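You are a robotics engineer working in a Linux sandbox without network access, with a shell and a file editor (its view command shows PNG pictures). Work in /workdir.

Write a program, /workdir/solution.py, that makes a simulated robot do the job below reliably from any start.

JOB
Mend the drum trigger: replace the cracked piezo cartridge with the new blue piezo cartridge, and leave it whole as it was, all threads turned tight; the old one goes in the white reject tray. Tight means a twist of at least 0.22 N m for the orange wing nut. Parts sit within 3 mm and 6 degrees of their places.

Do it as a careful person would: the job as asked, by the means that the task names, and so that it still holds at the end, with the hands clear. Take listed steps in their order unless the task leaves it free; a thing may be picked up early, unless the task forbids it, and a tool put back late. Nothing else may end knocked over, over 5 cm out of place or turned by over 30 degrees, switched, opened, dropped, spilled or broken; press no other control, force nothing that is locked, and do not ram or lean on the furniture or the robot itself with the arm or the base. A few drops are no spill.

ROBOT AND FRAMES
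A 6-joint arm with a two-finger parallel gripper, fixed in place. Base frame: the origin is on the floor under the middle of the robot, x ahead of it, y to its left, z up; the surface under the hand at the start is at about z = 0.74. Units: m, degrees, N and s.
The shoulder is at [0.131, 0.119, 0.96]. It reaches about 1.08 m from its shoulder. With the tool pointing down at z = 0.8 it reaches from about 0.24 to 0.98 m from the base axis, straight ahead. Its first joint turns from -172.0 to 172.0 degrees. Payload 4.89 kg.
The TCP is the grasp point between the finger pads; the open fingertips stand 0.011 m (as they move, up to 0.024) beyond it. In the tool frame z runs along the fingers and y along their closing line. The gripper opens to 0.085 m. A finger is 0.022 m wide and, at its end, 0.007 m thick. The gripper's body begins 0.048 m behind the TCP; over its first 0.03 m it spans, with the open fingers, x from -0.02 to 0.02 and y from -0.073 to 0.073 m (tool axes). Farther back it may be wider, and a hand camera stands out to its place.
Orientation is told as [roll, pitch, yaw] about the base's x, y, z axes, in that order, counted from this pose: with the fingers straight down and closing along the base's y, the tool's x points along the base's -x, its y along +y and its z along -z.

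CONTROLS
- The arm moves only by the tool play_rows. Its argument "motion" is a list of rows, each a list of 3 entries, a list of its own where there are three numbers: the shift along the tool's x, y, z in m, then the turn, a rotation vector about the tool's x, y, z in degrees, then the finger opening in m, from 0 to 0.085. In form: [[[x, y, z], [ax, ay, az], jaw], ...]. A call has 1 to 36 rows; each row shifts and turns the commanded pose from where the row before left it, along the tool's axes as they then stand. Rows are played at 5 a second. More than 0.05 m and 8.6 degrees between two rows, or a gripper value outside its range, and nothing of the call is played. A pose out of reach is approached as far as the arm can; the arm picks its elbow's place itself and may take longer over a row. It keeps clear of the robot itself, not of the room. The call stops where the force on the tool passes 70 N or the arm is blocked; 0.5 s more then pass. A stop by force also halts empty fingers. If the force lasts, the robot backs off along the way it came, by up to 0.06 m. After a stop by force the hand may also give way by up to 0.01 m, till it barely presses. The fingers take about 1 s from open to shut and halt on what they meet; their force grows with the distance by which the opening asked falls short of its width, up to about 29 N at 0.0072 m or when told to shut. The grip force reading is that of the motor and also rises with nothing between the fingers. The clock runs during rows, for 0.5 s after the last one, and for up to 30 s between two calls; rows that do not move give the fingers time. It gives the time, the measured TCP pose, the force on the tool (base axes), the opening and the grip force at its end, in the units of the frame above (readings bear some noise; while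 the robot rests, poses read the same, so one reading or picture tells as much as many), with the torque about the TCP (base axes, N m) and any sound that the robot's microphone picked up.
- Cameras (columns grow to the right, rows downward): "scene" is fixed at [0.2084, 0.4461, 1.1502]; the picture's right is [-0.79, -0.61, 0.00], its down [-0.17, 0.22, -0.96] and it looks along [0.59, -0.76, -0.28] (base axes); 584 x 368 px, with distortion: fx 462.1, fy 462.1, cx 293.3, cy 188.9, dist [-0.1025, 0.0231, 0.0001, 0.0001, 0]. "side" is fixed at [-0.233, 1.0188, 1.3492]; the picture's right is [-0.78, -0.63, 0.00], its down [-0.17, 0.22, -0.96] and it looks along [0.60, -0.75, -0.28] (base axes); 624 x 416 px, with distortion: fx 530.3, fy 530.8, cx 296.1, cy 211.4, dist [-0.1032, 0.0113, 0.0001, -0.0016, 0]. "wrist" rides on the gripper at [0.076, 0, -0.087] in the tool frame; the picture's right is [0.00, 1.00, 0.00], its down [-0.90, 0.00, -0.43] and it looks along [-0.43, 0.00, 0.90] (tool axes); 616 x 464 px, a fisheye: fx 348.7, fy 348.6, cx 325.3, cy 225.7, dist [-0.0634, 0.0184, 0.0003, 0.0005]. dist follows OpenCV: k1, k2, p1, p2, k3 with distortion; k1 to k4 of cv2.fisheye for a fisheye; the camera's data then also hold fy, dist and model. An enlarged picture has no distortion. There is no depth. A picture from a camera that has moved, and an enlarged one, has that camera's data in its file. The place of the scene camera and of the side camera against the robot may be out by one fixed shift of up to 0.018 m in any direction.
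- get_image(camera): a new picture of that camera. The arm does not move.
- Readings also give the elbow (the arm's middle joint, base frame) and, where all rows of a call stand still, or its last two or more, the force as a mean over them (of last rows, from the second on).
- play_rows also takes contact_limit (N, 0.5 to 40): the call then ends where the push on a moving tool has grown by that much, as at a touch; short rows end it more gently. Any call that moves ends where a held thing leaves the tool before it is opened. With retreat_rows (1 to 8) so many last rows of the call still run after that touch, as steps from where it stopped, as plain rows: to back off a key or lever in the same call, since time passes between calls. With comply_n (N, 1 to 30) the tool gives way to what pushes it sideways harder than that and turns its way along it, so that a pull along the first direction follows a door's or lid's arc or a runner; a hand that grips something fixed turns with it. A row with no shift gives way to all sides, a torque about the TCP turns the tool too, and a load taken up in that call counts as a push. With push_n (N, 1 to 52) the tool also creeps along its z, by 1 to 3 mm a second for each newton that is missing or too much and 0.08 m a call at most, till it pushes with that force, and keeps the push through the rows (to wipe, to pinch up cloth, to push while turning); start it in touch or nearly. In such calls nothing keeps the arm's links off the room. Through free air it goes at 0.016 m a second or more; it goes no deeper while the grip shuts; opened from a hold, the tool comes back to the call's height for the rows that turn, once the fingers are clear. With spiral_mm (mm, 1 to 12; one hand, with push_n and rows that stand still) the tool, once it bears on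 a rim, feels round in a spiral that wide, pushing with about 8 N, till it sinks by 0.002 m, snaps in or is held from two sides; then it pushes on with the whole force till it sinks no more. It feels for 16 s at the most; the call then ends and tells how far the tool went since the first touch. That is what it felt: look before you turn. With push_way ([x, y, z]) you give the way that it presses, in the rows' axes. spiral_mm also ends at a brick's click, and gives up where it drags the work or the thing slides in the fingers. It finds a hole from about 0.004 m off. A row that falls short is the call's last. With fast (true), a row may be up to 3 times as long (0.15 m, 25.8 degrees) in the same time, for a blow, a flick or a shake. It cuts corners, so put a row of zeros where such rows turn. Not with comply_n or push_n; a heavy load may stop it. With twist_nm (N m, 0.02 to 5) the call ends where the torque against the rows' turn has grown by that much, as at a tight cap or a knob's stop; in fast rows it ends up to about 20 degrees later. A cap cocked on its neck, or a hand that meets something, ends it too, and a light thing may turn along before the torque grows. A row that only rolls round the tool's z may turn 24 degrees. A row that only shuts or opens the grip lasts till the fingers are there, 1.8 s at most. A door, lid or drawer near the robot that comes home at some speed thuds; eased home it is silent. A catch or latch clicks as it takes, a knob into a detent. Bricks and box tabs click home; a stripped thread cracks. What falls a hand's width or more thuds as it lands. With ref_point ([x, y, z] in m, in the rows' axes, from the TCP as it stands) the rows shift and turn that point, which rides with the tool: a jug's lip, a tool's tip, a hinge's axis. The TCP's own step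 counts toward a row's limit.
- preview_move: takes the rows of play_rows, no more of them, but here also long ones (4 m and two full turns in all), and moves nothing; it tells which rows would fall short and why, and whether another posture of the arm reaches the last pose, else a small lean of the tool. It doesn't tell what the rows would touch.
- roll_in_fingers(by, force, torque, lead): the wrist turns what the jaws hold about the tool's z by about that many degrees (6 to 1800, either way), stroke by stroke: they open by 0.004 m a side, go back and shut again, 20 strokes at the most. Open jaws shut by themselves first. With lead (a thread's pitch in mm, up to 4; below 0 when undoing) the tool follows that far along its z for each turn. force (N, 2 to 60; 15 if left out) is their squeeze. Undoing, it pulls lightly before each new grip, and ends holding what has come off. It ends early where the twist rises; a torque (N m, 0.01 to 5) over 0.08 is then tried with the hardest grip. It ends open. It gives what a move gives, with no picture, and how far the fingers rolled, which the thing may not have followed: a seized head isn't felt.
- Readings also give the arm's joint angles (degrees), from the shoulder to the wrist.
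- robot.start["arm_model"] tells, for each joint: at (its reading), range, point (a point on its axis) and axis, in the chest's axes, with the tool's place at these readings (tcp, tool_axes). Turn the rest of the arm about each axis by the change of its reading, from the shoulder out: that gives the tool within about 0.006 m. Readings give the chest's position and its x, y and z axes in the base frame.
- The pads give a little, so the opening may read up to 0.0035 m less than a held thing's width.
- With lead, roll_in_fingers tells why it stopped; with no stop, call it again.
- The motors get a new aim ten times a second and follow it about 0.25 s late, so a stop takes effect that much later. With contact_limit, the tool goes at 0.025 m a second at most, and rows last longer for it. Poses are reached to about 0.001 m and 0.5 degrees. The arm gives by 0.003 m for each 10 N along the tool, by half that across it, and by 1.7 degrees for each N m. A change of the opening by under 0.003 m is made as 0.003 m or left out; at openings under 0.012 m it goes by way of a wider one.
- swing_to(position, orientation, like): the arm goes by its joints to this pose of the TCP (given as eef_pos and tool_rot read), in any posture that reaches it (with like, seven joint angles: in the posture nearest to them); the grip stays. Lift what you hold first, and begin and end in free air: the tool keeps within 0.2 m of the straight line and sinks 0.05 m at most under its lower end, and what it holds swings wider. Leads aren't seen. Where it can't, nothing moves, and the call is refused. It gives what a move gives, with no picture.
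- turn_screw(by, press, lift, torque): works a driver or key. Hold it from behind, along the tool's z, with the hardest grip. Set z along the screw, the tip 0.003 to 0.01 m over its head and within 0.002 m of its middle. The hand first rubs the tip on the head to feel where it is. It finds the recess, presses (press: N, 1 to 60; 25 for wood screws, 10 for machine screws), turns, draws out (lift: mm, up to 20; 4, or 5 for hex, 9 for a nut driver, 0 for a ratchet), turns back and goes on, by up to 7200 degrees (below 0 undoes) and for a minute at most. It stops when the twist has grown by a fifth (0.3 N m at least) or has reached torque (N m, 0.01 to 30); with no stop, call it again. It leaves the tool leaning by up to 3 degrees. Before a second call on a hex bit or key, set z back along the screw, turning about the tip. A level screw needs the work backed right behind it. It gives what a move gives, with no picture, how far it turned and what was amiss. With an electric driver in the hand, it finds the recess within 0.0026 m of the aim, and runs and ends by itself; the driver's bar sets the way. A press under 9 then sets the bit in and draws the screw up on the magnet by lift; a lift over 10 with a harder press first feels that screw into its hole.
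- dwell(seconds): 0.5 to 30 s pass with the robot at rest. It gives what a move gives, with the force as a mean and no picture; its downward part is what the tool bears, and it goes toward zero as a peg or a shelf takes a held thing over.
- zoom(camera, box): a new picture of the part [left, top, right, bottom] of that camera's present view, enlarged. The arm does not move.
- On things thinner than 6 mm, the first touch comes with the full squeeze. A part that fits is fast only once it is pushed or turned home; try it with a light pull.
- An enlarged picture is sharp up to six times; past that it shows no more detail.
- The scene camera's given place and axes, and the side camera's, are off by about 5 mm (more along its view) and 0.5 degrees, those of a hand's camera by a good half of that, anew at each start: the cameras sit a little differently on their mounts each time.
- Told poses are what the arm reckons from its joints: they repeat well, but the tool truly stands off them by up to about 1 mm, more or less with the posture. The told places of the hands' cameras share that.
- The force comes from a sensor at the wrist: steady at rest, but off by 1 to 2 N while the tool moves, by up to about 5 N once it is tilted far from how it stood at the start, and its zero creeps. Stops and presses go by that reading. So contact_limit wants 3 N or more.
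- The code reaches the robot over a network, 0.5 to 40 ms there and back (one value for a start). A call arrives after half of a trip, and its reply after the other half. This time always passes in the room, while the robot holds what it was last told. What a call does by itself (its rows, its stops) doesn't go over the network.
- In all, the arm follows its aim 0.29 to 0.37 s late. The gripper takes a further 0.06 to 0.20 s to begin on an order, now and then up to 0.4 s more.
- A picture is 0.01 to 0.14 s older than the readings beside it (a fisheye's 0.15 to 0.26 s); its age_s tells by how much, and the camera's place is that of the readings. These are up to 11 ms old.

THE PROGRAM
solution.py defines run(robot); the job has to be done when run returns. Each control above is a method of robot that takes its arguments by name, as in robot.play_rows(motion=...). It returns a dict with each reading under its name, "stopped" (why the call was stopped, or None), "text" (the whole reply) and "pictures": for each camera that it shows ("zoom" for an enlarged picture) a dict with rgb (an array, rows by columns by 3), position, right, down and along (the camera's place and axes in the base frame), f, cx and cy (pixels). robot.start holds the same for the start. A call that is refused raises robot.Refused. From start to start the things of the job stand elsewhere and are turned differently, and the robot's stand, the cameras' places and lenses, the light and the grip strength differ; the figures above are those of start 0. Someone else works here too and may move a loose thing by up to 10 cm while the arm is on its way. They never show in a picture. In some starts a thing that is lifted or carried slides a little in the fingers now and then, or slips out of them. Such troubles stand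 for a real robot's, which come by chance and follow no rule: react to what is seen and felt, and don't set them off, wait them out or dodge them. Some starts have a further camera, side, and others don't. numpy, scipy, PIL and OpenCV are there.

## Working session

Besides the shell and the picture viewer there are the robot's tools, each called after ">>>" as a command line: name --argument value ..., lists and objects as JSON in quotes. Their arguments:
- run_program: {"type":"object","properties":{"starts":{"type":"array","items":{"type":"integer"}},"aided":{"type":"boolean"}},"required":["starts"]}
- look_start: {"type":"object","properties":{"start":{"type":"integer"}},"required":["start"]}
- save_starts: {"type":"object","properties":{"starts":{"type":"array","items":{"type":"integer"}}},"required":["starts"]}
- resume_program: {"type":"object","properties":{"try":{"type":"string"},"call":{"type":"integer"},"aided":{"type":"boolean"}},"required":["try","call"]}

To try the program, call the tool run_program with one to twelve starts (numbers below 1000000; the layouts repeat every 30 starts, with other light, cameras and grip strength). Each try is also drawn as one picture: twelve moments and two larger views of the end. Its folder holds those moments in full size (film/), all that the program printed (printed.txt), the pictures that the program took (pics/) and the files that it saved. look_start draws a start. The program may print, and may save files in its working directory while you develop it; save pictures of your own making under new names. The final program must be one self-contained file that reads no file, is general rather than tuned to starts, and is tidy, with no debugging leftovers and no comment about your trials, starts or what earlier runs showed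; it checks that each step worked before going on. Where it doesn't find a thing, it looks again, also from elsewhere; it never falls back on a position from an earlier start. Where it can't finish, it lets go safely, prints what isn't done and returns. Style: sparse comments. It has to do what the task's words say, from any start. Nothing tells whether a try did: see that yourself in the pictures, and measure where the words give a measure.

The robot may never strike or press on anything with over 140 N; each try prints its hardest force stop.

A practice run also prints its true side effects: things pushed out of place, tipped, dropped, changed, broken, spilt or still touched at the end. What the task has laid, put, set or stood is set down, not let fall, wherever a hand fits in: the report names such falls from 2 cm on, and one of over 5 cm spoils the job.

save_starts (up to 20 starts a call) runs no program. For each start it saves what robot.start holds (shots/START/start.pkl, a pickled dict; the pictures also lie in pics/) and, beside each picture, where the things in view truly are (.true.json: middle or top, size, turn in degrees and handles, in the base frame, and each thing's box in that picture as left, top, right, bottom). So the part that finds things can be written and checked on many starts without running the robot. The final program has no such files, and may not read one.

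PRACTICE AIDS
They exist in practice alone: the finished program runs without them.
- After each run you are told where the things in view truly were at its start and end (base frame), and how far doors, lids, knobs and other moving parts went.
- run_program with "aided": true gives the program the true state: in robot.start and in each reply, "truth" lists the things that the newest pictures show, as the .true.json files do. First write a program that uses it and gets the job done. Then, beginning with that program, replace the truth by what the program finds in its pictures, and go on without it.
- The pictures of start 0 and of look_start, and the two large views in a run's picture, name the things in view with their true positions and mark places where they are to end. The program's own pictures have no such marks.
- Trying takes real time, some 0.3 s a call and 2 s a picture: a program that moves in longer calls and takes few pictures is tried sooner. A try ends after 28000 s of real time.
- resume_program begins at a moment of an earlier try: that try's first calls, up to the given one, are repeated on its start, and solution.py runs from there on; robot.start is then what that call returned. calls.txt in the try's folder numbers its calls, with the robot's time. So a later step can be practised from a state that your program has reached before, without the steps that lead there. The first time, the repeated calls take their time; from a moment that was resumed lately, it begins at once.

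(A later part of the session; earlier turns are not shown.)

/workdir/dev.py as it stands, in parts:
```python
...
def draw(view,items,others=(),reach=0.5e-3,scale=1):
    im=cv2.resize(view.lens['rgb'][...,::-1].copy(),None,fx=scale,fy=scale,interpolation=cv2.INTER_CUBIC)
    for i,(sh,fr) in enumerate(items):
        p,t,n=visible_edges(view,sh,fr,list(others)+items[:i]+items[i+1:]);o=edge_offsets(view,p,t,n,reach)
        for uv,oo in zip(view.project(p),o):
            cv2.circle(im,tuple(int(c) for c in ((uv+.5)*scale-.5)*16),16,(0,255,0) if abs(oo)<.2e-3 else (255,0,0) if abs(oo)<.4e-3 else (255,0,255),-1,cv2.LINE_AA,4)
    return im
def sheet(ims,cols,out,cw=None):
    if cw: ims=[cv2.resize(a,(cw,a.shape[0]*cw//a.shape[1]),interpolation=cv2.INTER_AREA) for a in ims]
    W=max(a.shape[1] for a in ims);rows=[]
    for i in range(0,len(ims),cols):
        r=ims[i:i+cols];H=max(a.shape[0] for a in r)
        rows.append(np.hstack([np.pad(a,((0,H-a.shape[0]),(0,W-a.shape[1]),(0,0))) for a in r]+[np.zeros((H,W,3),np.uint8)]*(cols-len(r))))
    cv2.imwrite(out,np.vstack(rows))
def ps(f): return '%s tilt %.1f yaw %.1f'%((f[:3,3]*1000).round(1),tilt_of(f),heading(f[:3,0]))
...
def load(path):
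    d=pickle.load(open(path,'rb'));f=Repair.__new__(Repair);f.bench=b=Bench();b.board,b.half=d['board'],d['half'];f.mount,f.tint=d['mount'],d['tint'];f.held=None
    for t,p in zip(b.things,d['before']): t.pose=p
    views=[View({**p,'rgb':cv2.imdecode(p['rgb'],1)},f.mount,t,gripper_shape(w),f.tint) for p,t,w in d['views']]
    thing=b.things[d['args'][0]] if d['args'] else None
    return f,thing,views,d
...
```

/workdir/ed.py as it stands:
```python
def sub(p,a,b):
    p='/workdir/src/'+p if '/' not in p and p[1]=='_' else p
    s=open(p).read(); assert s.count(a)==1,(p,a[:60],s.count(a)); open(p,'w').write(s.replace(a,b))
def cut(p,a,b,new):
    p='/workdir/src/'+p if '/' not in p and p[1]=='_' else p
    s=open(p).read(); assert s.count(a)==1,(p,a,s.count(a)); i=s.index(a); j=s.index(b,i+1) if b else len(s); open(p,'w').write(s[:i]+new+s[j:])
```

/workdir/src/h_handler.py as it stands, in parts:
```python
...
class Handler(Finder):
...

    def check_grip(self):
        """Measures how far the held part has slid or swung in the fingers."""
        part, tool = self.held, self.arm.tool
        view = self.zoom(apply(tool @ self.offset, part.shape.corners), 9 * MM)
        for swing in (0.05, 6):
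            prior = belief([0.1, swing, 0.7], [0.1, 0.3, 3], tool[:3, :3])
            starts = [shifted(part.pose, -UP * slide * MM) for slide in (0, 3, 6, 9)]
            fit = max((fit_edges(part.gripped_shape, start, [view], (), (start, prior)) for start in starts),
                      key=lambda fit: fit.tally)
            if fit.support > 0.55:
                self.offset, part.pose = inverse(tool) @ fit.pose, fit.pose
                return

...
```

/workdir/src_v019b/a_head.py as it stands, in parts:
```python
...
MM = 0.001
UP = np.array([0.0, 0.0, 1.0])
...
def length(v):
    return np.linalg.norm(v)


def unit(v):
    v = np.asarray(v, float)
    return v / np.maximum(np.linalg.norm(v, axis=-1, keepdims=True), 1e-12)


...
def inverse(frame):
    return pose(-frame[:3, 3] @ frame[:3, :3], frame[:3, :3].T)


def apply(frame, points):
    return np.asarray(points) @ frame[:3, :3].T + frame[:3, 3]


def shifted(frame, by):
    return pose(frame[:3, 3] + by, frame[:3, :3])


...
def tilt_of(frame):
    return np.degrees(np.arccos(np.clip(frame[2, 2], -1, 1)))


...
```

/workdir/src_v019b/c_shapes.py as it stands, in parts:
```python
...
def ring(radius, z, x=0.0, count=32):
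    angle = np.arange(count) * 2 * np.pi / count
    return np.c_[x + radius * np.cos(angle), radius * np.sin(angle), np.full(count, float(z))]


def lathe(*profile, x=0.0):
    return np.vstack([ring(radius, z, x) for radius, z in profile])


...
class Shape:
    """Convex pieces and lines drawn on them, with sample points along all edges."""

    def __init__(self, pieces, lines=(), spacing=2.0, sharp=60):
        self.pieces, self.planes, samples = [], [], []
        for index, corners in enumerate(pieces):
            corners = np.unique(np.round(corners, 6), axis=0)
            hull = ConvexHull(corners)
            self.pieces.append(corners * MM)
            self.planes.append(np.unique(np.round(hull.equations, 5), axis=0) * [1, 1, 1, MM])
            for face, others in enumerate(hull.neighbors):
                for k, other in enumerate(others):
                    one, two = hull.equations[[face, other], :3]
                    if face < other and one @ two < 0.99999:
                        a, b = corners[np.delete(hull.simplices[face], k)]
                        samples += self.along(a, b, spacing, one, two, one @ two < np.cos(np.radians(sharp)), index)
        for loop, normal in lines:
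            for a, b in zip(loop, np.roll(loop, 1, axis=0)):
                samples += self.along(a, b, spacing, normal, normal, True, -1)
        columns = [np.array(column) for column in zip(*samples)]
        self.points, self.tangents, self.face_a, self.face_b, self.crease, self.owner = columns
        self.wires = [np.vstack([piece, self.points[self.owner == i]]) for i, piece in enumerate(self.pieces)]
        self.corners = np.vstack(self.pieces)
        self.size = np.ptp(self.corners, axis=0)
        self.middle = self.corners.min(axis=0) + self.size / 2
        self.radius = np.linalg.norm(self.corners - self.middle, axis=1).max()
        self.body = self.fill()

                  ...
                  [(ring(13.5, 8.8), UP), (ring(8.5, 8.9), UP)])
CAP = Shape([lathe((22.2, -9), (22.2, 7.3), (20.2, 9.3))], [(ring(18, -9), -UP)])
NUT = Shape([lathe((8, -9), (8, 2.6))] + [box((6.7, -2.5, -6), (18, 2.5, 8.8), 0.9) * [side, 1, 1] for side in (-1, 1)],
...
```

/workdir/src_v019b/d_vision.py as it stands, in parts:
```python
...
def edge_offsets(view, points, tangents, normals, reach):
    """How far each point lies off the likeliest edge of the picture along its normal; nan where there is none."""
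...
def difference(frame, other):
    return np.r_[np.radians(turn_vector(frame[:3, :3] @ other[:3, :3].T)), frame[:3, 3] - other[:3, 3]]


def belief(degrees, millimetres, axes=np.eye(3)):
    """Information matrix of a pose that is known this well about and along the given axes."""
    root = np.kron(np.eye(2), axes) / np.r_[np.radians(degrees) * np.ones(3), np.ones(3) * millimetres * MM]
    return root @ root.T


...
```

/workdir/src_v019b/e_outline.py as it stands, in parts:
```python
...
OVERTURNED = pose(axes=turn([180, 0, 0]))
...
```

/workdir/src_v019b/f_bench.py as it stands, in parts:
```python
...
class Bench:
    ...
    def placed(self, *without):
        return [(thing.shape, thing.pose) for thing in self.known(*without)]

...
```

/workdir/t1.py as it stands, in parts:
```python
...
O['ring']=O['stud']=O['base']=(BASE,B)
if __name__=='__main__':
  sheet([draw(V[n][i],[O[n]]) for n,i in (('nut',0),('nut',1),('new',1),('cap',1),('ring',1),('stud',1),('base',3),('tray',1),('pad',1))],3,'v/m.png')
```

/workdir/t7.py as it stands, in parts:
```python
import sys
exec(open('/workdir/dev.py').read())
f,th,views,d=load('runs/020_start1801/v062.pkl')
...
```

View /workdir/v/m.png

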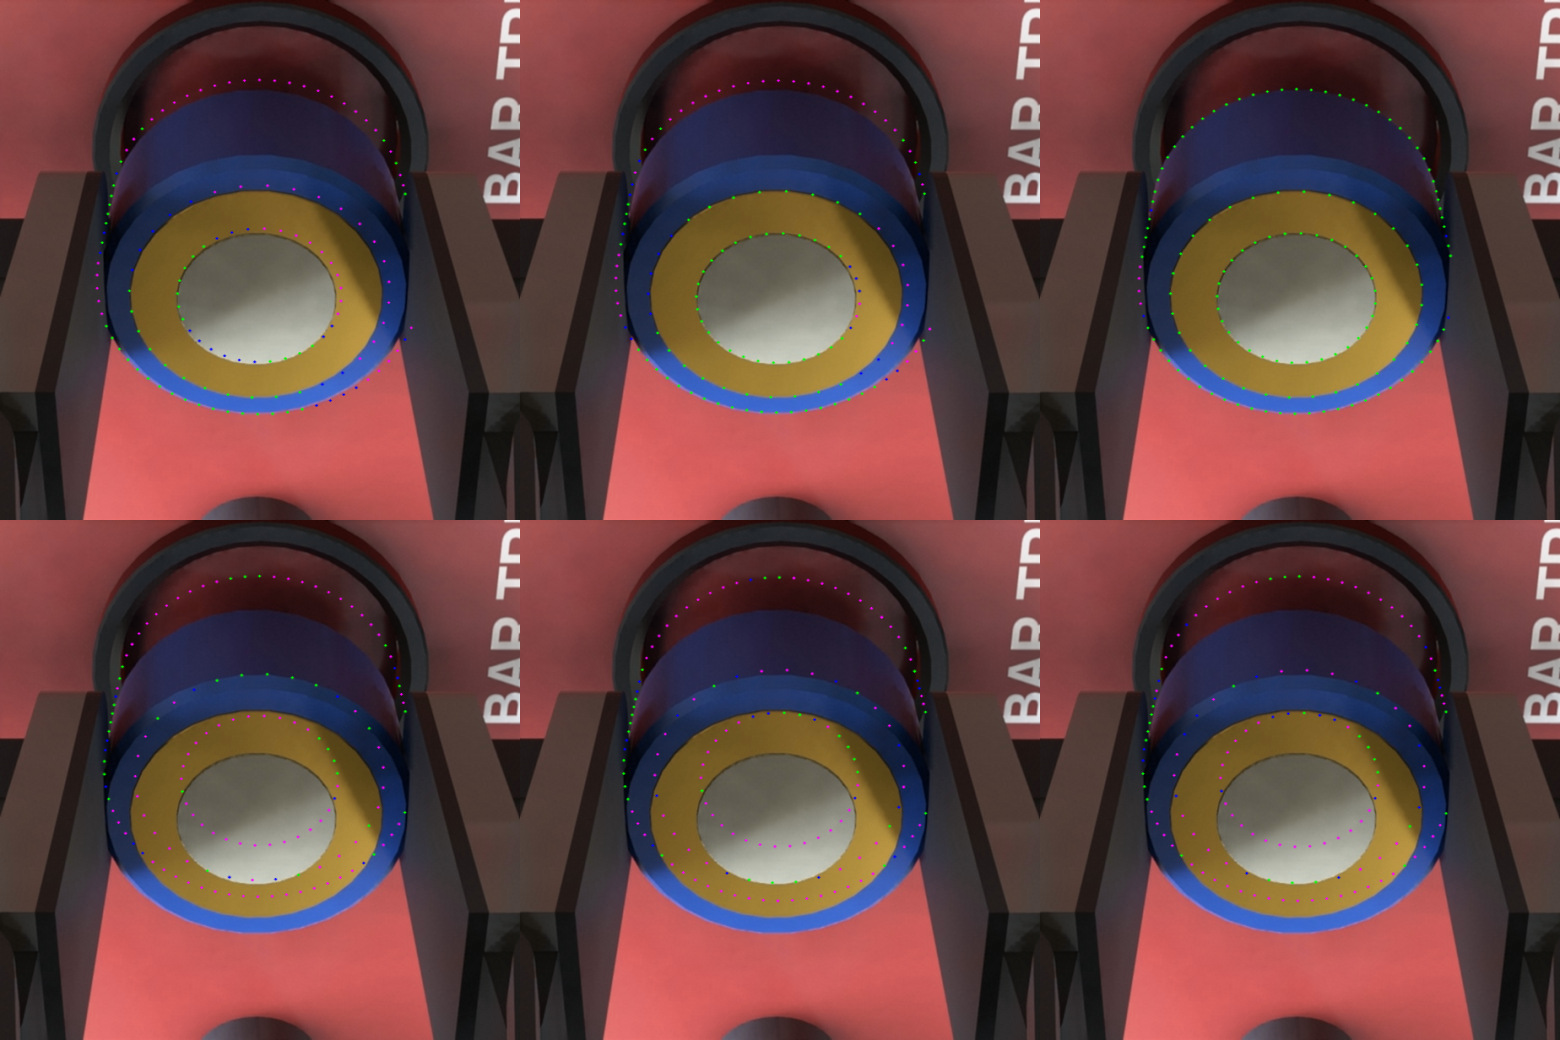

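```bash
cd /workdir && nproc && cat > t8.py <<'E'
import sys
exec(open('/workdir/dev.py').read())
from multiprocessing import Pool
def cases(run):
    out=[];last={}
    for p in sorted(glob.glob(run+'/v*.pkl')):
        d=pickle.load(open(p,'rb'))
        if d['name']=='confirm' and d['views']:
            i=d['args'][0]
            if d['after'][i] is not None: last[i]=inverse(d['views'][0][1])@d['after'][i]
        if d['name']=='check_grip':
            tool=d['views'][0][1]
            i=min((k for k in range(2,9) if d['after'][k] is not None),key=lambda k:length(apply(inverse(tool),d['after'][k][:3,3])-[0,0,.018]))
            out.append((p,i,last[i]));last[i]=inverse(tool)@d['after'][i]
    return out
def one(c):
    p,i,off=c;f,_,views,d=load(p);v=views[0];th=f.bench.things[i];s='%s %-8s'%(p[5:].replace('_start','_').replace('.pkl',''),th.name.split()[0 if i in(2,3) else -1])
    for name,sw,x,xs in (('tight',.05,.1,(0,)),('x',.05,3,(0,-3,3)),('free',6,3,(0,-3,3))):
        pr=belief([.1,sw,.7],[x,.3,3],v.tool[:3,:3])
        sts=[v.tool@shifted(off,np.array([a,0,b])*MM) for a in xs for b in (0,3,6,9)]
        r=max((_fe(th.gripped_shape,st,[v],(),(st,pr)) for st in sts),key=lambda q:q.tally)
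        df=difference(inverse(v.tool)@r.pose,off)
        s+=' | %s x%5.1f z%5.1f r%5.1f s%.2f t%4d'%(name[0],df[3]*1e3,df[5]*1e3,np.degrees(df[1]),r.support,r.tally)
    return s
if __name__=='__main__':
    runs=sorted(glob.glob('runs/01[789]_*')+glob.glob('runs/020_*'))
    with Pool(4) as P:
        cs=sum(P.map(cases,runs),[]);pickle.dump(cs,open('v/grips.pkl','wb'))
        open('v/grips.txt','w').write('\n'.join(P.map(one,cs))+'\n')
E
OMP_NUM_THREADS=1 OPENBLAS_NUM_THREADS=1 timeout 570 python3 t8.py; wc -l v/grips.txt; python3 - <<'E'
import re,numpy as np,collections
rows=collections.defaultdict(list)
for l in open('/workdir/v/grips.txt'):
    n=l.split()[1];v=np.array([float(x) for x in re.findall(r'[xzrst] *(-?\d+\.?\d*)',l.split('|',1)[1].replace('| x x','| X x').replace('| t x','| T x'))]);
    if len(v)!=15: print(l,v);continue
    if abs(v[10:13]).max()>1.3 or v[3]<.8: print(l.rstrip())
    else: rows[n].append(v)
np.set_printoptions(precision=2,suppress=True,linewidth=170)
for n,v in rows.items(): v=np.array(v);print(n,len(v));print(v.mean(0));print(v.std(0))
E
```

```text
2
212 v/grips.txt
017_0/v072 pad      | t x -0.0 z  0.5 r  0.0 s0.59 t 100 | x x -0.2 z  0.3 r  0.0 s0.79 t 117 | f x -0.3 z  0.4 r  0.3 s0.85 t 119
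017_1021/v067 cap      | t x  0.0 z -0.2 r -0.0 s0.94 t  65 | x x  0.3 z -0.5 r -0.0 s0.94 t  65 | f x  0.1 z -0.0 r -1.6 s0.98 t  73
017_1021/v081 plate    | t x -0.0 z -0.4 r  0.0 s0.62 t 101 | x x -0.5 z -0.6 r  0.0 s0.99 t 129 | f x -0.6 z -0.6 r  0.2 s0.93 t 127
017_1025/v047 new      | t x -0.0 z  0.4 r  0.0 s0.84 t 102 | x x -0.5 z  1.1 r  0.0 s0.84 t 102 | f x -0.2 z  0.7 r  2.8 s1.00 t 128
017_12/v071 pad      | t x -0.0 z  0.7 r  0.0 s0.76 t 114 | x x -0.1 z  0.8 r  0.0 s0.79 t 116 | f x -0.1 z  0.6 r  0.5 s0.88 t 121
017_18/v055 cap      | t x  0.0 z  0.2 r -0.0 s0.75 t  51 | x x  0.9 z -0.6 r -0.0 s0.90 t  66 | f x  0.7 z -0.3 r -1.1 s0.93 t  68
017_18/v071 pad      | t x -0.0 z  0.9 r -0.0 s0.75 t  97 | x x -0.1 z  1.0 r -0.0 s0.75 t  97 | f x -0.5 z  1.0 r  0.0 s0.72 t 101
017_8/v064 plate    | t x -0.0 z  0.4 r -0.0 s0.25 t  75 | x x -0.6 z  0.5 r -0.0 s0.99 t 118 | f x -0.6 z  0.5 r -0.0 s0.99 t 118
017_8/v072 pad      | t x  0.0 z  0.7 r  0.0 s0.78 t 106 | x x  0.1 z  0.9 r  0.0 s0.90 t 108 | f x  0.0 z  0.9 r  0.4 s0.82 t 107
018_1506/v072 cap      | t x  0.0 z  0.1 r -0.0 s0.97 t  65 | x x  0.0 z  0.1 r -0.0 s0.97 t  66 | f x -0.4 z  0.9 r -1.8 s0.91 t  66
018_1510/v068 cap      | t x  0.0 z -0.3 r -0.0 s0.82 t  62 | x x  0.1 z -0.4 r -0.0 s0.82 t  62 | f x -0.2 z  0.1 r -1.4 s0.90 t  67
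018_1513/v085 pad      | t x -0.0 z  0.6 r  0.0 s0.42 t  89 | x x  0.7 z  1.1 r  0.0 s0.86 t 113 | f x  0.6 z  0.5 r -0.3 s0.89 t 118
018_1513/v093 nut      | t x -0.0 z -0.9 r  0.0 s0.63 t  31 | x x -0.6 z -0.0 r  0.0 s0.62 t  29 | f x -0.7 z  0.0 r  0.6 s0.62 t  29
018_1514/v067 cap      | t x  0.0 z  0.2 r -0.0 s0.93 t  69 | x x  0.6 z -0.3 r -0.0 s0.96 t  71 | f x  0.3 z  0.3 r -1.5 s1.00 t  74
018_3/v071 pad      | t x -0.0 z  0.6 r  0.0 s0.78 t 100 | x x -0.2 z  0.4 r  0.0 s0.76 t  98 | f x -0.5 z  0.5 r  0.3 s0.97 t 112
018_4/v047 new      | t x  0.0 z  1.4 r  0.0 s1.00 t 140 | x x  0.3 z  1.1 r  0.0 s0.99 t 138 | f x  0.6 z  0.7 r  1.6 s0.97 t 135
018_4/v055 cap      | t x  0.0 z -0.2 r -0.0 s0.97 t  72 | x x  0.3 z -0.5 r -0.0 s0.95 t  70 | f x -0.0 z  0.2 r -2.0 s0.98 t  72
019_1025/v053 new      | t x  0.0 z  0.2 r  0.0 s0.98 t 116 | x x  0.2 z  0.0 r  0.0 s1.00 t 121 | f x  0.6 z -0.5 r  2.4 s1.00 t 121
019_1025/v069 plate    | t x  0.0 z  2.5 r -0.0 s0.95 t 140 | x x -0.1 z  2.6 r -0.0 s0.95 t 142 | f x  0.3 z  2.6 r -0.3 s0.92 t 142
019_1027/v065 new      | t x -0.0 z  1.7 r -0.0 s0.95 t 124 | x x -0.2 z  1.9 r -0.0 s0.97 t 126 | f x -0.2 z  1.9 r -0.1 s0.97 t 126
019_1506/v060 cap      | t x  0.0 z  0.1 r -0.0 s0.91 t  62 | x x  0.4 z -0.4 r -0.0 s0.91 t  62 | f x -0.9 z  2.5 r -6.8 s0.92 t  65
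019_1506/v089 pad      | t x -0.0 z  0.4 r  0.0 s0.31 t 100 | x x -0.7 z  0.5 r  0.0 s0.63 t 110 | f x -0.7 z  0.4 r  0.2 s0.63 t 112
019_1514/v096 pad      | t x  0.0 z  3.2 r  0.0 s0.92 t 116 | x x  0.2 z  3.5 r  0.0 s0.98 t 118 | f x  0.2 z  3.6 r  0.5 s0.92 t 118
019_1514/v127 nut      | t x -0.0 z -1.2 r -0.0 s0.54 t  23 | x x -0.0 z -1.2 r -0.0 s0.54 t  23 | f x -0.5 z -0.6 r -0.9 s0.53 t  21
019_1811/v099 pad      | t x  0.0 z  1.4 r  0.0 s0.93 t 116 | x x  0.3 z  1.4 r  0.0 s0.80 t 112 | f x  0.3 z  1.5 r  0.2 s0.85 t 110
019_2/v047 new      | t x -0.0 z  0.5 r  0.0 s0.84 t 108 | x x -0.1 z  0.7 r  0.0 s0.86 t 112 | f x  0.2 z  0.3 r  2.6 s0.95 t 128
019_2/v055 cap      | t x  0.0 z  0.4 r -0.0 s0.64 t  46 | x x  1.1 z -0.6 r -0.0 s0.97 t  73 | f x  1.1 z -0.5 r -0.1 s0.97 t  73
019_5/v047 new      | t x -0.0 z -0.5 r  0.0 s0.96 t 120 | x x -0.5 z  0.2 r  0.0 s0.97 t 124 | f x -0.3 z -0.1 r  2.3 s1.00 t 128
019_7/v079 nut      | t x  0.0 z -1.0 r  0.0 s0.97 t 112 | x x  0.2 z -1.2 r  0.0 s0.95 t 110 | f x  0.3 z -1.4 r  1.0 s0.99 t 113
019_9/v093 nut      | t x -0.0 z -0.2 r  0.0 s0.36 t  -9 | x x -1.8 z  2.3 r  0.0 s0.38 t  -8 | f x -0.4 z  0.4 r  1.2 s0.37 t  -7
020_10/v071 pad      | t x -0.0 z  3.1 r  0.0 s0.78 t 100 | x x -0.9 z  2.8 r  0.0 s0.70 t 115 | f x -1.0 z  2.9 r  0.0 s0.63 t 109
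020_1027/v092 cap      | t x -0.0 z -0.8 r  0.0 s0.90 t  66 | x x -0.3 z -0.4 r -0.0 s0.95 t  71 | f x -0.6 z  0.3 r -2.2 s0.97 t  73
020_13/v072 pad      | t x -0.0 z -0.3 r  0.0 s0.76 t 102 | x x -0.3 z -0.6 r  0.0 s0.97 t 121 | f x -0.2 z -0.6 r -0.1 s0.97 t 120
020_13/v080 nut      | t x  0.0 z -0.4 r -0.0 s0.89 t 104 | x x  0.4 z -0.9 r  0.0 s0.91 t 106 | f x  0.8 z -1.4 r  0.0 s0.89 t 104
020_15/v058 cap      | t x  0.0 z  0.3 r -0.0 s0.95 t  63 | x x  0.0 z  0.7 r -0.0 s0.95 t  65 | f x  0.0 z  0.8 r -2.1 s0.94 t  70
020_17/v055 cap      | t x  0.0 z -0.5 r -0.0 s1.00 t  68 | x x  0.2 z -0.8 r -0.0 s0.97 t  66 | f x  0.0 z -0.3 r -1.5 s1.00 t  68
020_17/v071 pad      | t x  0.0 z  0.5 r -0.0 s0.68 t 100 | x x -0.0 z  0.4 r -0.0 s0.80 t 104 | f x -0.6 z  0.4 r -0.3 s0.97 t 124
020_1801/v062 new      | t x -0.0 z  0.7 r  0.0 s0.55 t  31 | x x -2.6 z  3.7 r -0.0 s0.96 t 133 | f x -2.7 z  3.8 r -0.3 s0.96 t 133
020_1801/v064 new      | t x -0.0 z -0.6 r -0.0 s0.64 t  47 | x x -3.3 z  2.9 r -0.0 s0.76 t  84 | f x -3.3 z  3.1 r -5.0 s0.96 t 128
020_1801/v084 cap      | t x  0.0 z -0.1 r -0.0 s1.00 t  61 | x x -0.0 z -0.1 r -0.0 s1.00 t  62 | f x -0.0 z  0.2 r -1.7 s1.00 t  62
020_1801/v086 cap      | t x -0.0 z  0.0 r -0.0 s1.00 t  63 | x x -0.0 z  0.1 r -0.0 s1.00 t  63 | f x -0.2 z  0.5 r -1.7 s1.00 t  64
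020_19/v056 cap      | t x  0.0 z -0.1 r -0.0 s1.00 t  75 | x x  0.6 z -0.7 r -0.0 s1.00 t  75 | f x  0.3 z -0.1 r -1.5 s1.00 t  74
020_19/v072 pad      | t x -0.0 z -0.3 r  0.0 s0.77 t 111 | x x -0.2 z -0.6 r  0.0 s0.88 t 118 | f x -0.1 z -0.3 r  0.4 s0.91 t 118
new 32
[  0.    -0.16   0.     0.98 133.91   0.39  -0.57   0.     0.98 132.66   0.4   -0.59  -0.04   0.98 132.72]
[0.   0.36 0.   0.02 5.23 0.29 0.3  0.   0.02 5.17 0.31 0.29 0.23 0.02 5.19]
cap 25
[ 0.   -0.19  0.    0.96 67.64  0.29 -0.47  0.    0.95 66.88  0.24 -0.32 -0.66  0.96 68.16]
[0.   0.24 0.   0.05 5.08 0.27 0.34 0.   0.05 4.68 0.28 0.34 0.3  0.04 4.48]
plate 31
[ -0.01  -0.03   0.     0.91 132.16  -0.09  -0.07   0.     0.91 132.1   -0.06  -0.05  -0.1    0.92 132.55]
[ 0.03  0.3   0.    0.05 12.9   0.22  0.28  0.    0.05 13.11  0.22  0.28  0.23  0.05 14.17]
nut 59
[  0.    -0.08   0.     0.94 108.32  -0.02  -0.05   0.     0.94 109.44   0.05  -0.14   0.21   0.94 109.42]
[0.   0.36 0.   0.03 4.29 0.47 0.58 0.   0.03 4.   0.44 0.54 0.42 0.03 3.8 ]
pad 22
[ -0.     0.33   0.     0.89 112.05  -0.     0.35   0.     0.9  112.     0.01   0.32   0.24   0.91 113.95]
[ 0.02  0.43  0.    0.06  8.06  0.28  0.5   0.    0.08 10.16  0.22  0.46  0.29  0.07  9.75]
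```

```bash
cd /workdir && cat > t9.py <<'E'
import sys
exec(open('/workdir/dev.py').read())
cs=[]
for p in sorted(glob.glob('runs/0[12][890]_*/v*.pkl')):
    d=pickle.load(open(p,'rb'))
    if d['name']=='inspect' and d['args'][0]==4 and d['result']: cs.append(p);print(p,ps(d['after'][4]))
pickle.dump(cs,open('v/caps.pkl','wb'))
f,th,views,d=load('runs/020_start1801/v034.pkl')
p=d['after'][4]@OVERTURNED
ims=[draw(v,[(CAP,_fe(CAP,p,views).pose)],scale=2)[200:-200,250:-250] for v in views]
f,th,views,d=load(cs[0])
ims+=[draw(v,[(CAP,d['after'][4])],scale=2)[200:-200,250:-250] for v in views]
sheet(ims,3,'v/m.png',600)
E
python3 t9.py
```

```text
runs/018_start1027/v066.pkl [ 671.3 -187.9  766.7] tilt 22.6 yaw 129.1
runs/018_start1027/v078.pkl [ 613.2 -225.3  758.6] tilt 0.0 yaw -163.8
runs/018_start1029/v034.pkl [755.2 -68.3 780.5] tilt 26.5 yaw 113.9
runs/018_start1029/v040.pkl [ 711.  -206.3  766.7] tilt 26.5 yaw 126.1
runs/018_start1514/v046.pkl [577.7 176.7 757.8] tilt 0.0 yaw -2.9
runs/019_start1027/v047.pkl [ 613.1 -280.9  758.6] tilt 0.0 yaw 22.7
runs/019_start1027/v085.pkl [ 680.8 -147.7  773.1] tilt 179.9 yaw 92.7
runs/019_start1027/v091.pkl [ 596.7 -285.8  759.2] tilt 179.5 yaw -105.9
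runs/019_start1027/v097.pkl [ 600.4 -307.8  759.2] tilt 179.8 yaw -139.9
runs/019_start1027/v103.pkl [ 591.4 -308.9  759.1] tilt 179.9 yaw -150.9
runs/019_start1027/v109.pkl [ 609.6 -319.5  759.4] tilt 179.9 yaw -141.0
runs/019_start1027/v115.pkl [ 608.3 -324.6  759.1] tilt 179.8 yaw -175.8
runs/019_start1027/v121.pkl [ 612.5 -322.6  759.3] tilt 179.2 yaw -164.8
runs/019_start1027/v127.pkl [ 618.1 -338.3  758.8] tilt 179.5 yaw -139.4
runs/019_start1027/v133.pkl [ 619.9 -356.7  759.1] tilt 179.8 yaw -161.4
runs/019_start1514/v040.pkl [ 625.8 -212.4  757.7] tilt 0.0 yaw 39.9
runs/019_start1801/v034.pkl [ 550.  -151.1  758.4] tilt 179.7 yaw 40.6
runs/019_start1801/v065.pkl [ 484.2 -275.4  758.4] tilt 179.8 yaw 8.5
runs/019_start1801/v071.pkl [ 498.  -296.3  758.4] tilt 179.8 yaw 8.1
runs/019_start1801/v075.pkl [ 523.5 -352.7  758.3] tilt 179.9 yaw 18.2
runs/019_start1801/v081.pkl [ 534.2 -299.9  758.2] tilt 179.8 yaw 21.3
runs/019_start1801/v087.pkl [ 539.8 -298.5  757.9] tilt 179.8 yaw -58.7
runs/019_start1801/v093.pkl [ 533.9 -285.7  757.9] tilt 179.7 yaw 9.3
runs/019_start1803/v034.pkl [ 657.  -101.3  764.2] tilt 155.5 yaw 30.7
runs/019_start1803/v040.pkl [ 591.3 -254.1  770.5] tilt 90.3 yaw 178.2
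runs/019_start1803/v070.pkl [ 593.6 -260.   757.2] tilt 0.0 yaw -175.7
runs/019_start1811/v034.pkl [ 560.3 -147.4  762.1] tilt 167.6 yaw 55.7
runs/019_start1811/v067.pkl [ 545.5 -187.7  771.1] tilt 90.0 yaw 0.5
runs/019_start1811/v074.pkl [ 543.1 -188.2  758. ] tilt 0.0 yaw 96.3
runs/020_start1027/v079.pkl [ 621.8 -253.4  758.6] tilt 0.0 yaw 33.1
runs/020_start1027/v085.pkl [ 632.1 -231.1  767.7] tilt 26.0 yaw 110.6
runs/020_start13/v035.pkl [ 585.4 -250.3  757.7] tilt 0.0 yaw 13.6
runs/020_start1801/v034.pkl [ 571.  -168.9  769.2] tilt 34.2 yaw 16.5
runs/020_start1801/v087.pkl [615.  -40.3 789.9] tilt 179.8 yaw 119.1
runs/020_start1801/v099.pkl [ 493.7 -199.5  771.9] tilt 90.2 yaw -179.8
runs/020_start1801/v110.pkl [ 494.1 -199.8  758.2] tilt 0.0 yaw -173.0
runs/020_start19/v035.pkl [ 642.7 -301.1  757.6] tilt 0.0 yaw 26.8
```

View /workdir/v/m.png

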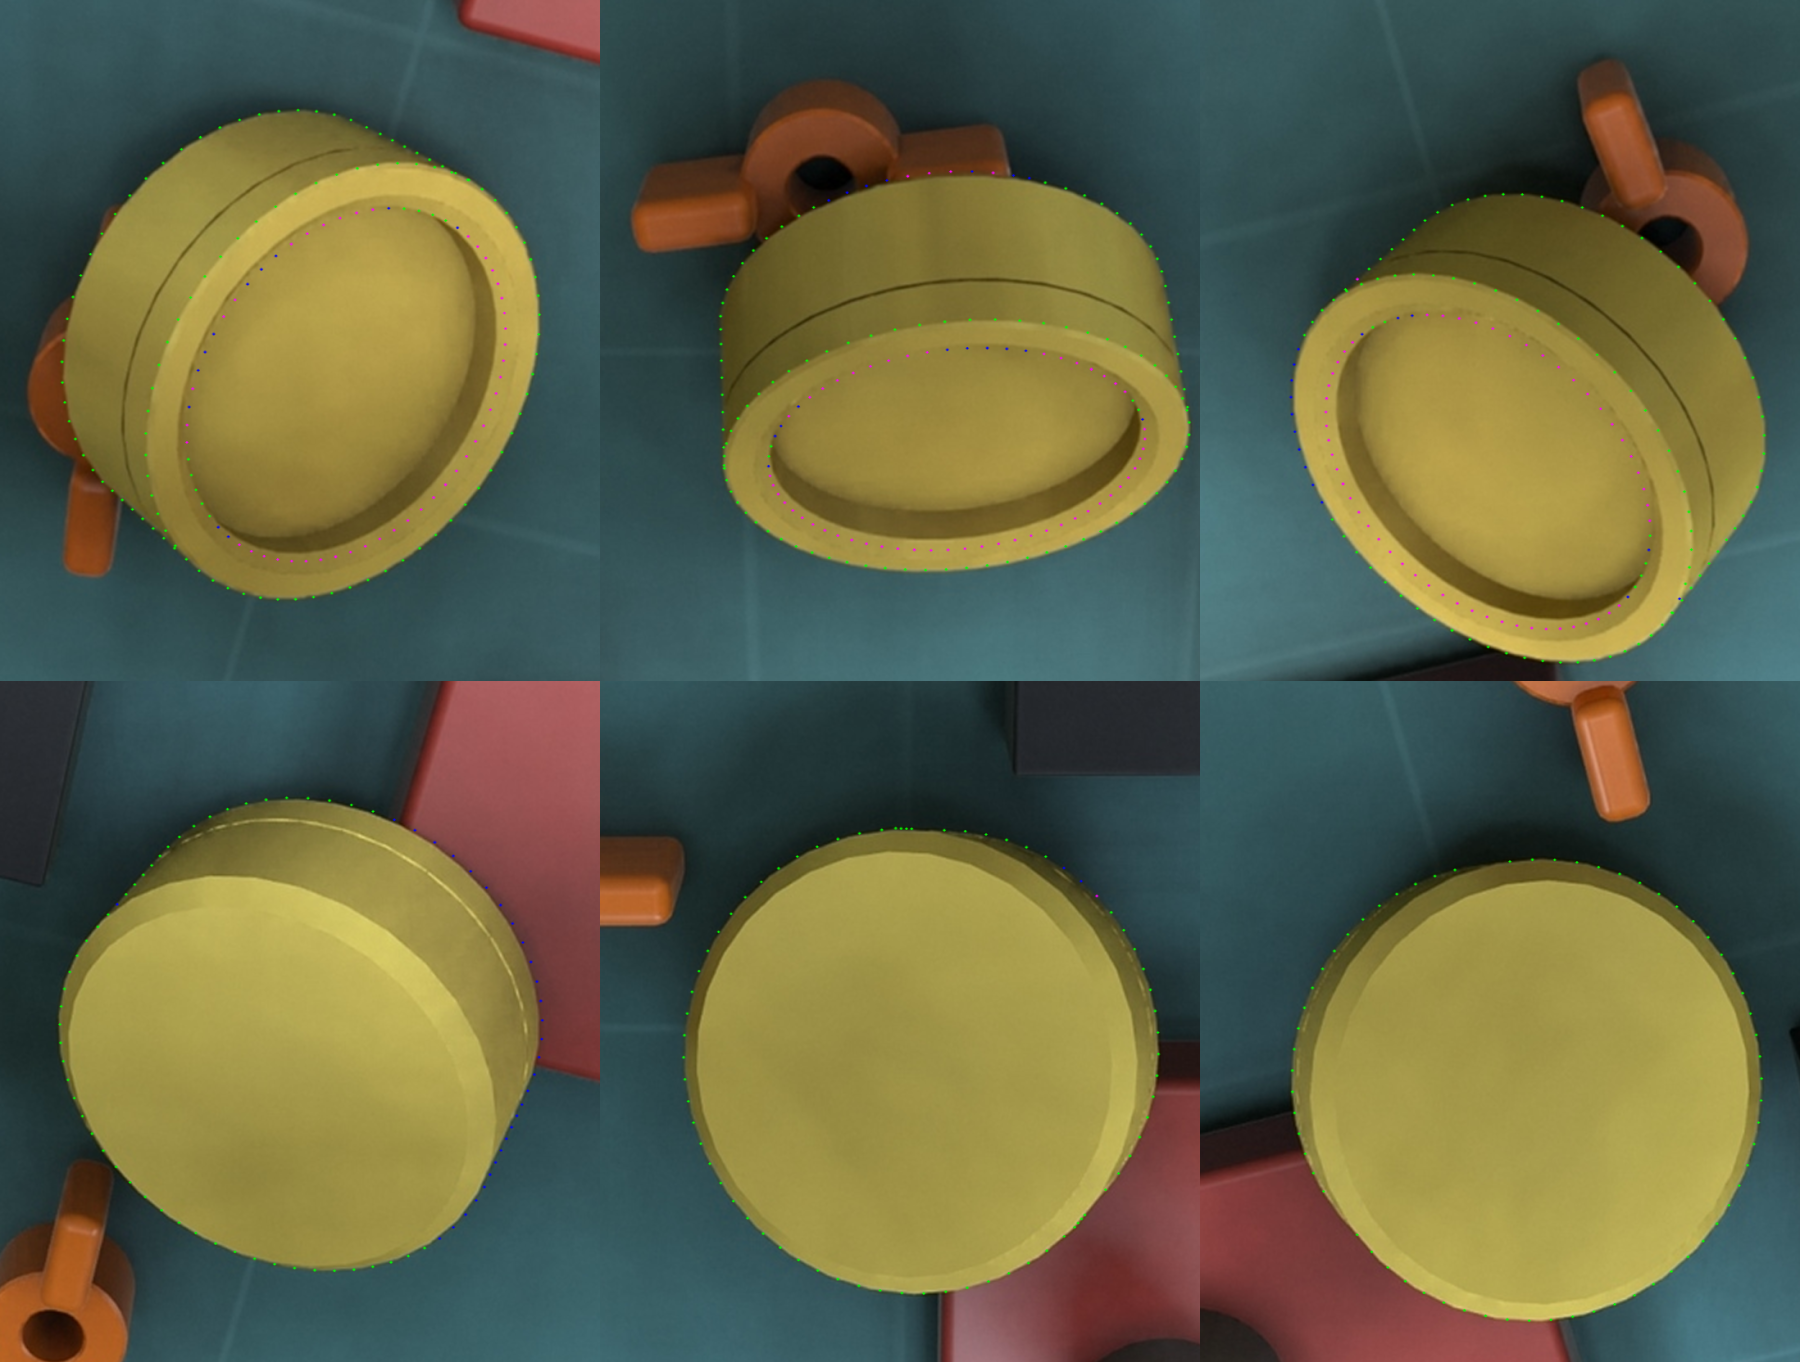

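```bash
cd /workdir && cat > t10.py <<'E'
import sys
exec(open('/workdir/dev.py').read())
cs=pickle.load(open('v/caps.pkl','rb'));D=[]
for p in cs:
    f,th,views,d=load(p);fr=d['after'][4]
    if '020_start1801/v034' in p: fr=fr@OVERTURNED
    D.append((p,views[-3:],_fe(CAP,fr,views[-3:]).pose))
over=[x for x in D if tilt_of(x[2])>80]
res=[]
for r in np.arange(16.8,19.7,.3):
    row=[]
    for z in (-9,-8.5,-8,-7.5,-7,-6.5,-6,-5,-4.5,-4):
        h=[]
        for p,views,fr in over:
            for v in views:
                pts=ring(r,z,count=48)*MM;tg=unit(np.cross(UP,pts));P=apply(fr,pts);T=tg@fr[:3,:3].T
                if (v.eye-fr[:3,3])@fr[:3,2]>-0.02: continue
                o=edge_offsets(v,P,T,unit(np.cross(T,P-v.eye)),.5*MM);h.append((np.abs(o)<.3*MM).mean())
        row.append(np.mean(h))
    print('%.1f'%r,np.array(row))
E
python3 t10.py
```

```text
16.8 [0.3  0.23 0.26 0.26 0.33 0.39 0.45 0.41 0.35 0.29]
17.1 [0.48 0.39 0.25 0.26 0.36 0.48 0.56 0.5  0.4  0.34]
17.4 [0.49 0.58 0.6  0.43 0.4  0.44 0.46 0.56 0.59 0.45]
17.7 [0.43 0.69 0.83 0.81 0.54 0.37 0.31 0.47 0.57 0.6 ]
18.0 [0.31 0.34 0.38 0.58 0.56 0.46 0.36 0.32 0.37 0.5 ]
18.3 [0.11 0.06 0.07 0.2  0.44 0.49 0.44 0.26 0.24 0.28]
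18.6 [0.07 0.1  0.17 0.21 0.27 0.36 0.38 0.25 0.21 0.21]
18.9 [0.3  0.26 0.25 0.21 0.2  0.19 0.26 0.3  0.23 0.19]
19.2 [0.61 0.38 0.25 0.19 0.18 0.17 0.16 0.29 0.28 0.22]
19.5 [0.45 0.39 0.26 0.21 0.17 0.15 0.14 0.2  0.26 0.28]
```

```bash
cd /workdir && python3 - <<'E'
from ed import *
sub('c_shapes.py','[(ring(18, -9), -UP)])','[(ring(17.7, -7.8), -UP)])')
E
cat > t11.py <<'E'
import sys
exec(open('/workdir/dev.py').read())
cs=pickle.load(open('v/caps.pkl','rb'))
base=[lathe((22.2, -9), (22.2, 7.3), (20.2, 9.3))]
shapes=[Shape(base,l) for l in ([(ring(18, -9), -UP)],[(ring(17.7, -7.8), -UP)],[(ring(17.7, -7.8), -UP),(ring(19.25,-9),-UP)])]
for p in cs:
    f,th,views,d=load(p);fr=d['after'][4];views=views[-3:]
    if '020_start1801/v034' in p: fr=fr@OVERTURNED
    s='%-32s t%3.0f'%(p[5:],tilt_of(fr))
    for sh in shapes:
        a,b=[_fe(sh,q,views,f.bench.placed(th),None,(4,3,2,1.2,.8,.5)) for q in (fr,fr@OVERTURNED)]
        s+=' | %4d %4d d%4d s%.2f'%(a.tally,b.tally,a.tally-b.tally,a.support)
    print(s)
E
python3 t11.py
```

```text
018_start1027/v066.pkl           t 23 |  216   98 d 118 s0.99 |  216  282 d -66 s0.99 |  216  110 d 106 s0.99
018_start1027/v078.pkl           t  0 |  230  118 d 112 s0.97 |  230  312 d -82 s0.97 |  230  214 d  16 s0.97
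018_start1029/v034.pkl           t 27 |  226  112 d 114 s1.00 |  226  276 d -50 s1.00 |  226  132 d  94 s1.00
018_start1029/v040.pkl           t 26 |  238  138 d 100 s0.98 |  238  312 d -74 s0.98 |  238  186 d  52 s0.98
018_start1514/v046.pkl           t  0 |  232  122 d 110 s0.98 |  232  310 d -78 s0.98 |  232  206 d  26 s0.98
019_start1027/v047.pkl           t  0 |  232  116 d 116 s0.97 |  232  308 d -76 s0.97 |  232  208 d  24 s0.97
019_start1027/v085.pkl           t180 |  236  224 d  12 s0.72 |  298  224 d  74 s0.97 |  464  224 d 240 s0.96
019_start1027/v091.pkl           t180 |  278  232 d  46 s0.76 |  310  232 d  78 s0.99 |  384  232 d 152 s0.83
019_start1027/v097.pkl           t180 |  288  226 d  62 s0.77 |  308  226 d  82 s0.98 |  366  226 d 140 s0.86
019_start1027/v103.pkl           t180 |  298  234 d  64 s0.79 |  308  234 d  74 s0.97 |  370  234 d 136 s0.86
019_start1027/v109.pkl           t180 |  274  202 d  72 s0.77 |  308  202 d 106 s0.98 |  374  202 d 172 s0.87
019_start1027/v115.pkl           t180 |  300  232 d  68 s0.79 |  310  232 d  78 s0.99 |  388  232 d 156 s0.84
019_start1027/v121.pkl           t179 |  252  206 d  46 s0.72 |  304  206 d  98 s0.96 |  382  206 d 176 s0.83
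019_start1027/v127.pkl           t179 |  262  222 d  40 s0.76 |  292  222 d  70 s0.93 |  380  222 d 158 s0.87
019_start1027/v133.pkl           t180 |  280  232 d  48 s0.78 |  314  232 d  82 s0.99 |  406  232 d 174 s0.87
019_start1514/v040.pkl           t  0 |  234  116 d 118 s0.98 |  234  312 d -78 s0.98 |  234  180 d  54 s0.98
019_start1801/v034.pkl           t180 |  305  227 d  78 s0.81 |  311  227 d  84 s0.99 |  456  227 d 229 s0.95
019_start1801/v065.pkl           t180 |  278  228 d  50 s0.78 |  302  228 d  74 s0.97 |  396  228 d 168 s0.87
019_start1801/v071.pkl           t180 |  276  232 d  44 s0.78 |  310  232 d  78 s0.99 |  414  232 d 182 s0.87
019_start1801/v075.pkl           t180 |  280  228 d  52 s0.78 |  308  228 d  80 s0.98 |  400  228 d 172 s0.85
019_start1801/v081.pkl           t180 |  298  230 d  68 s0.80 |  312  230 d  82 s0.98 |  442  230 d 212 s0.89
019_start1801/v087.pkl           t180 |  320  230 d  90 s0.81 |  308  230 d  78 s0.98 |  422  230 d 192 s0.89
019_start1801/v093.pkl           t180 |  298  230 d  68 s0.80 |  310  230 d  80 s0.98 |  426  230 d 196 s0.87
019_start1803/v034.pkl           t155 |  252  222 d  30 s0.76 |  272  222 d  50 s0.99 |  420  222 d 198 s0.93
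019_start1803/v040.pkl           t 90 |  314   46 d 268 s0.86 |  288   76 d 212 s0.98 |  378   20 d 358 s0.96
019_start1803/v070.pkl           t  0 |  234  124 d 110 s0.99 |  234  316 d -82 s0.99 |  234  208 d  26 s0.99
019_start1811/v034.pkl           t168 |  248  200 d  48 s0.75 |  274  200 d  74 s0.95 |  364  200 d 164 s0.86
019_start1811/v067.pkl           t 90 |  225   36 d 189 s0.85 |  250   52 d 198 s0.97 |  278   40 d 238 s0.92
019_start1811/v074.pkl           t  0 |  232  110 d 122 s0.97 |  232  306 d -74 s0.97 |  232  208 d  24 s0.97
020_start1027/v079.pkl           t  0 |  206   74 d 132 s0.86 |  206  268 d -62 s0.86 |  206  170 d  36 s0.86
020_start1027/v085.pkl           t 26 |  218   78 d 140 s0.98 |  218  270 d -52 s0.98 |  218  148 d  70 s0.98
020_start13/v035.pkl             t  0 |  232  120 d 112 s0.98 |  232  310 d -78 s0.98 |  232  210 d  22 s0.98
020_start1801/v034.pkl           t146 |  234  244 d -10 s0.74 |  326  244 d  82 s0.99 |  356  244 d 112 s0.84
020_start1801/v087.pkl           t180 |  253  200 d  53 s0.80 |  267  200 d  67 s0.99 |  414  200 d 214 s0.96
020_start1801/v099.pkl           t 90 |  316   34 d 282 s0.83 |  274   68 d 206 s0.95 |  372   60 d 312 s0.93
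020_start1801/v110.pkl           t  0 |  226  112 d 114 s0.96 |  226  304 d -78 s0.96 |  226  202 d  24 s0.96
020_start19/v035.pkl             t  0 |  216  110 d 106 s0.94 |  216  300 d -84 s0.94 |  216  196 d  20 s0.94
```

```bash
cd /workdir && python3 - <<'E'
from ed import *
sub('c_shapes.py','normal, normal, True, -1)','normal, normal, True, 0)')
sub('c_shapes.py','"""Convex pieces and lines drawn on them, with sample points along all edges."""','"""Convex pieces and lines drawn on the first of them, with sample points along all edges."""')
E
python3 t11.py | awk '{print $1,$2,$3, $0}' | cut -d'|' -f1,3,4 | cut -c24-
```

```text
t 23 018_start1027/v066.pkl           t 23 |  216  114 d 102 s0.99 |  216  -72 d 288 s0.99
t 0 018_start1027/v078.pkl           t  0 |  230  116 d 114 s0.97 |  230   20 d 210 s0.97
t 27 018_start1029/v034.pkl           t 27 |  226   98 d 128 s1.00 |  226 -164 d 390 s1.00
t 26 018_start1029/v040.pkl           t 26 |  238  146 d  92 s0.98 |  238   22 d 216 s0.98
t 0 018_start1514/v046.pkl           t  0 |  232  114 d 118 s0.98 |  232   14 d 218 s0.98
t 0 019_start1027/v047.pkl           t  0 |  232  118 d 114 s0.97 |  232   18 d 214 s0.97
t180 |  236  224 d  12 s0.72 |  452  224 d 228 s0.94 
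t180 |  278  232 d  46 s0.76 |  474  232 d 242 s0.96 
t180 |  288  226 d  62 s0.77 |  474  226 d 248 s0.95 
t180 |  298  234 d  64 s0.79 |  478  234 d 244 s0.95 
t180 |  274  202 d  72 s0.77 |  476  202 d 274 s0.96 
t180 |  300  232 d  68 s0.79 |  478  232 d 246 s0.96 
t179 |  252  206 d  46 s0.72 |  478  206 d 272 s0.95 
t179 |  262  222 d  40 s0.76 |  446  222 d 224 s0.90 
t180 |  280  232 d  48 s0.78 |  448  232 d 216 s0.94 
t 0 019_start1514/v040.pkl           t  0 |  234  120 d 114 s0.98 |  234  -10 d 244 s0.98
t180 |  305  227 d  78 s0.81 |  475  227 d 248 s0.97 
t180 |  278  228 d  50 s0.78 |  440  228 d 212 s0.92 
t180 |  276  232 d  44 s0.78 |  446  232 d 214 s0.93 
t180 |  280  228 d  52 s0.78 |  436  228 d 208 s0.92 
t180 |  298  230 d  68 s0.80 |  468  230 d 238 s0.95 
t180 |  320  230 d  90 s0.81 |  442  230 d 212 s0.92 
t180 |  298  230 d  68 s0.80 |  456  230 d 226 s0.94 
t155 |  252  222 d  30 s0.76 |  456  222 d 234 s0.98 
t 90 019_start1803/v040.pkl           t 90 |  291   10 d 281 s0.99 |  376   31 d 345 s0.96
t 0 019_start1803/v070.pkl           t  0 |  234  124 d 110 s0.99 |  234   16 d 218 s0.99
t168 |  248  200 d  48 s0.75 |  430  200 d 230 s0.93 
t 90 019_start1811/v067.pkl           t 90 |  300   18 d 282 s0.94 |  326    6 d 320 s0.92
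t 0 019_start1811/v074.pkl           t  0 |  232  114 d 118 s0.97 |  232   14 d 218 s0.97
t 0 020_start1027/v079.pkl           t  0 |  206   72 d 134 s0.86 |  206  -24 d 230 s0.86
t 26 020_start1027/v085.pkl           t 26 |  218   78 d 140 s0.98 |  218  -44 d 262 s0.98
0 020_start13/v035.pkl             t  0 |  232  120 d 112 s0.98 |  232   26 d 206 s0.98
t146 |  234  244 d -10 s0.74 |  462  244 d 218 s0.94 
t180 |  253  200 d  53 s0.80 |  415  200 d 215 s0.95 
t 90 020_start1801/v099.pkl           t 90 |  268   36 d 232 s0.94 |  384   40 d 344 s0.95
t 0 020_start1801/v110.pkl           t  0 |  226  116 d 110 s0.96 |  226    6 d 220 s0.96
0 020_start19/v035.pkl             t  0 |  216  110 d 106 s0.94 |  216    4 d 212 s0.94
```

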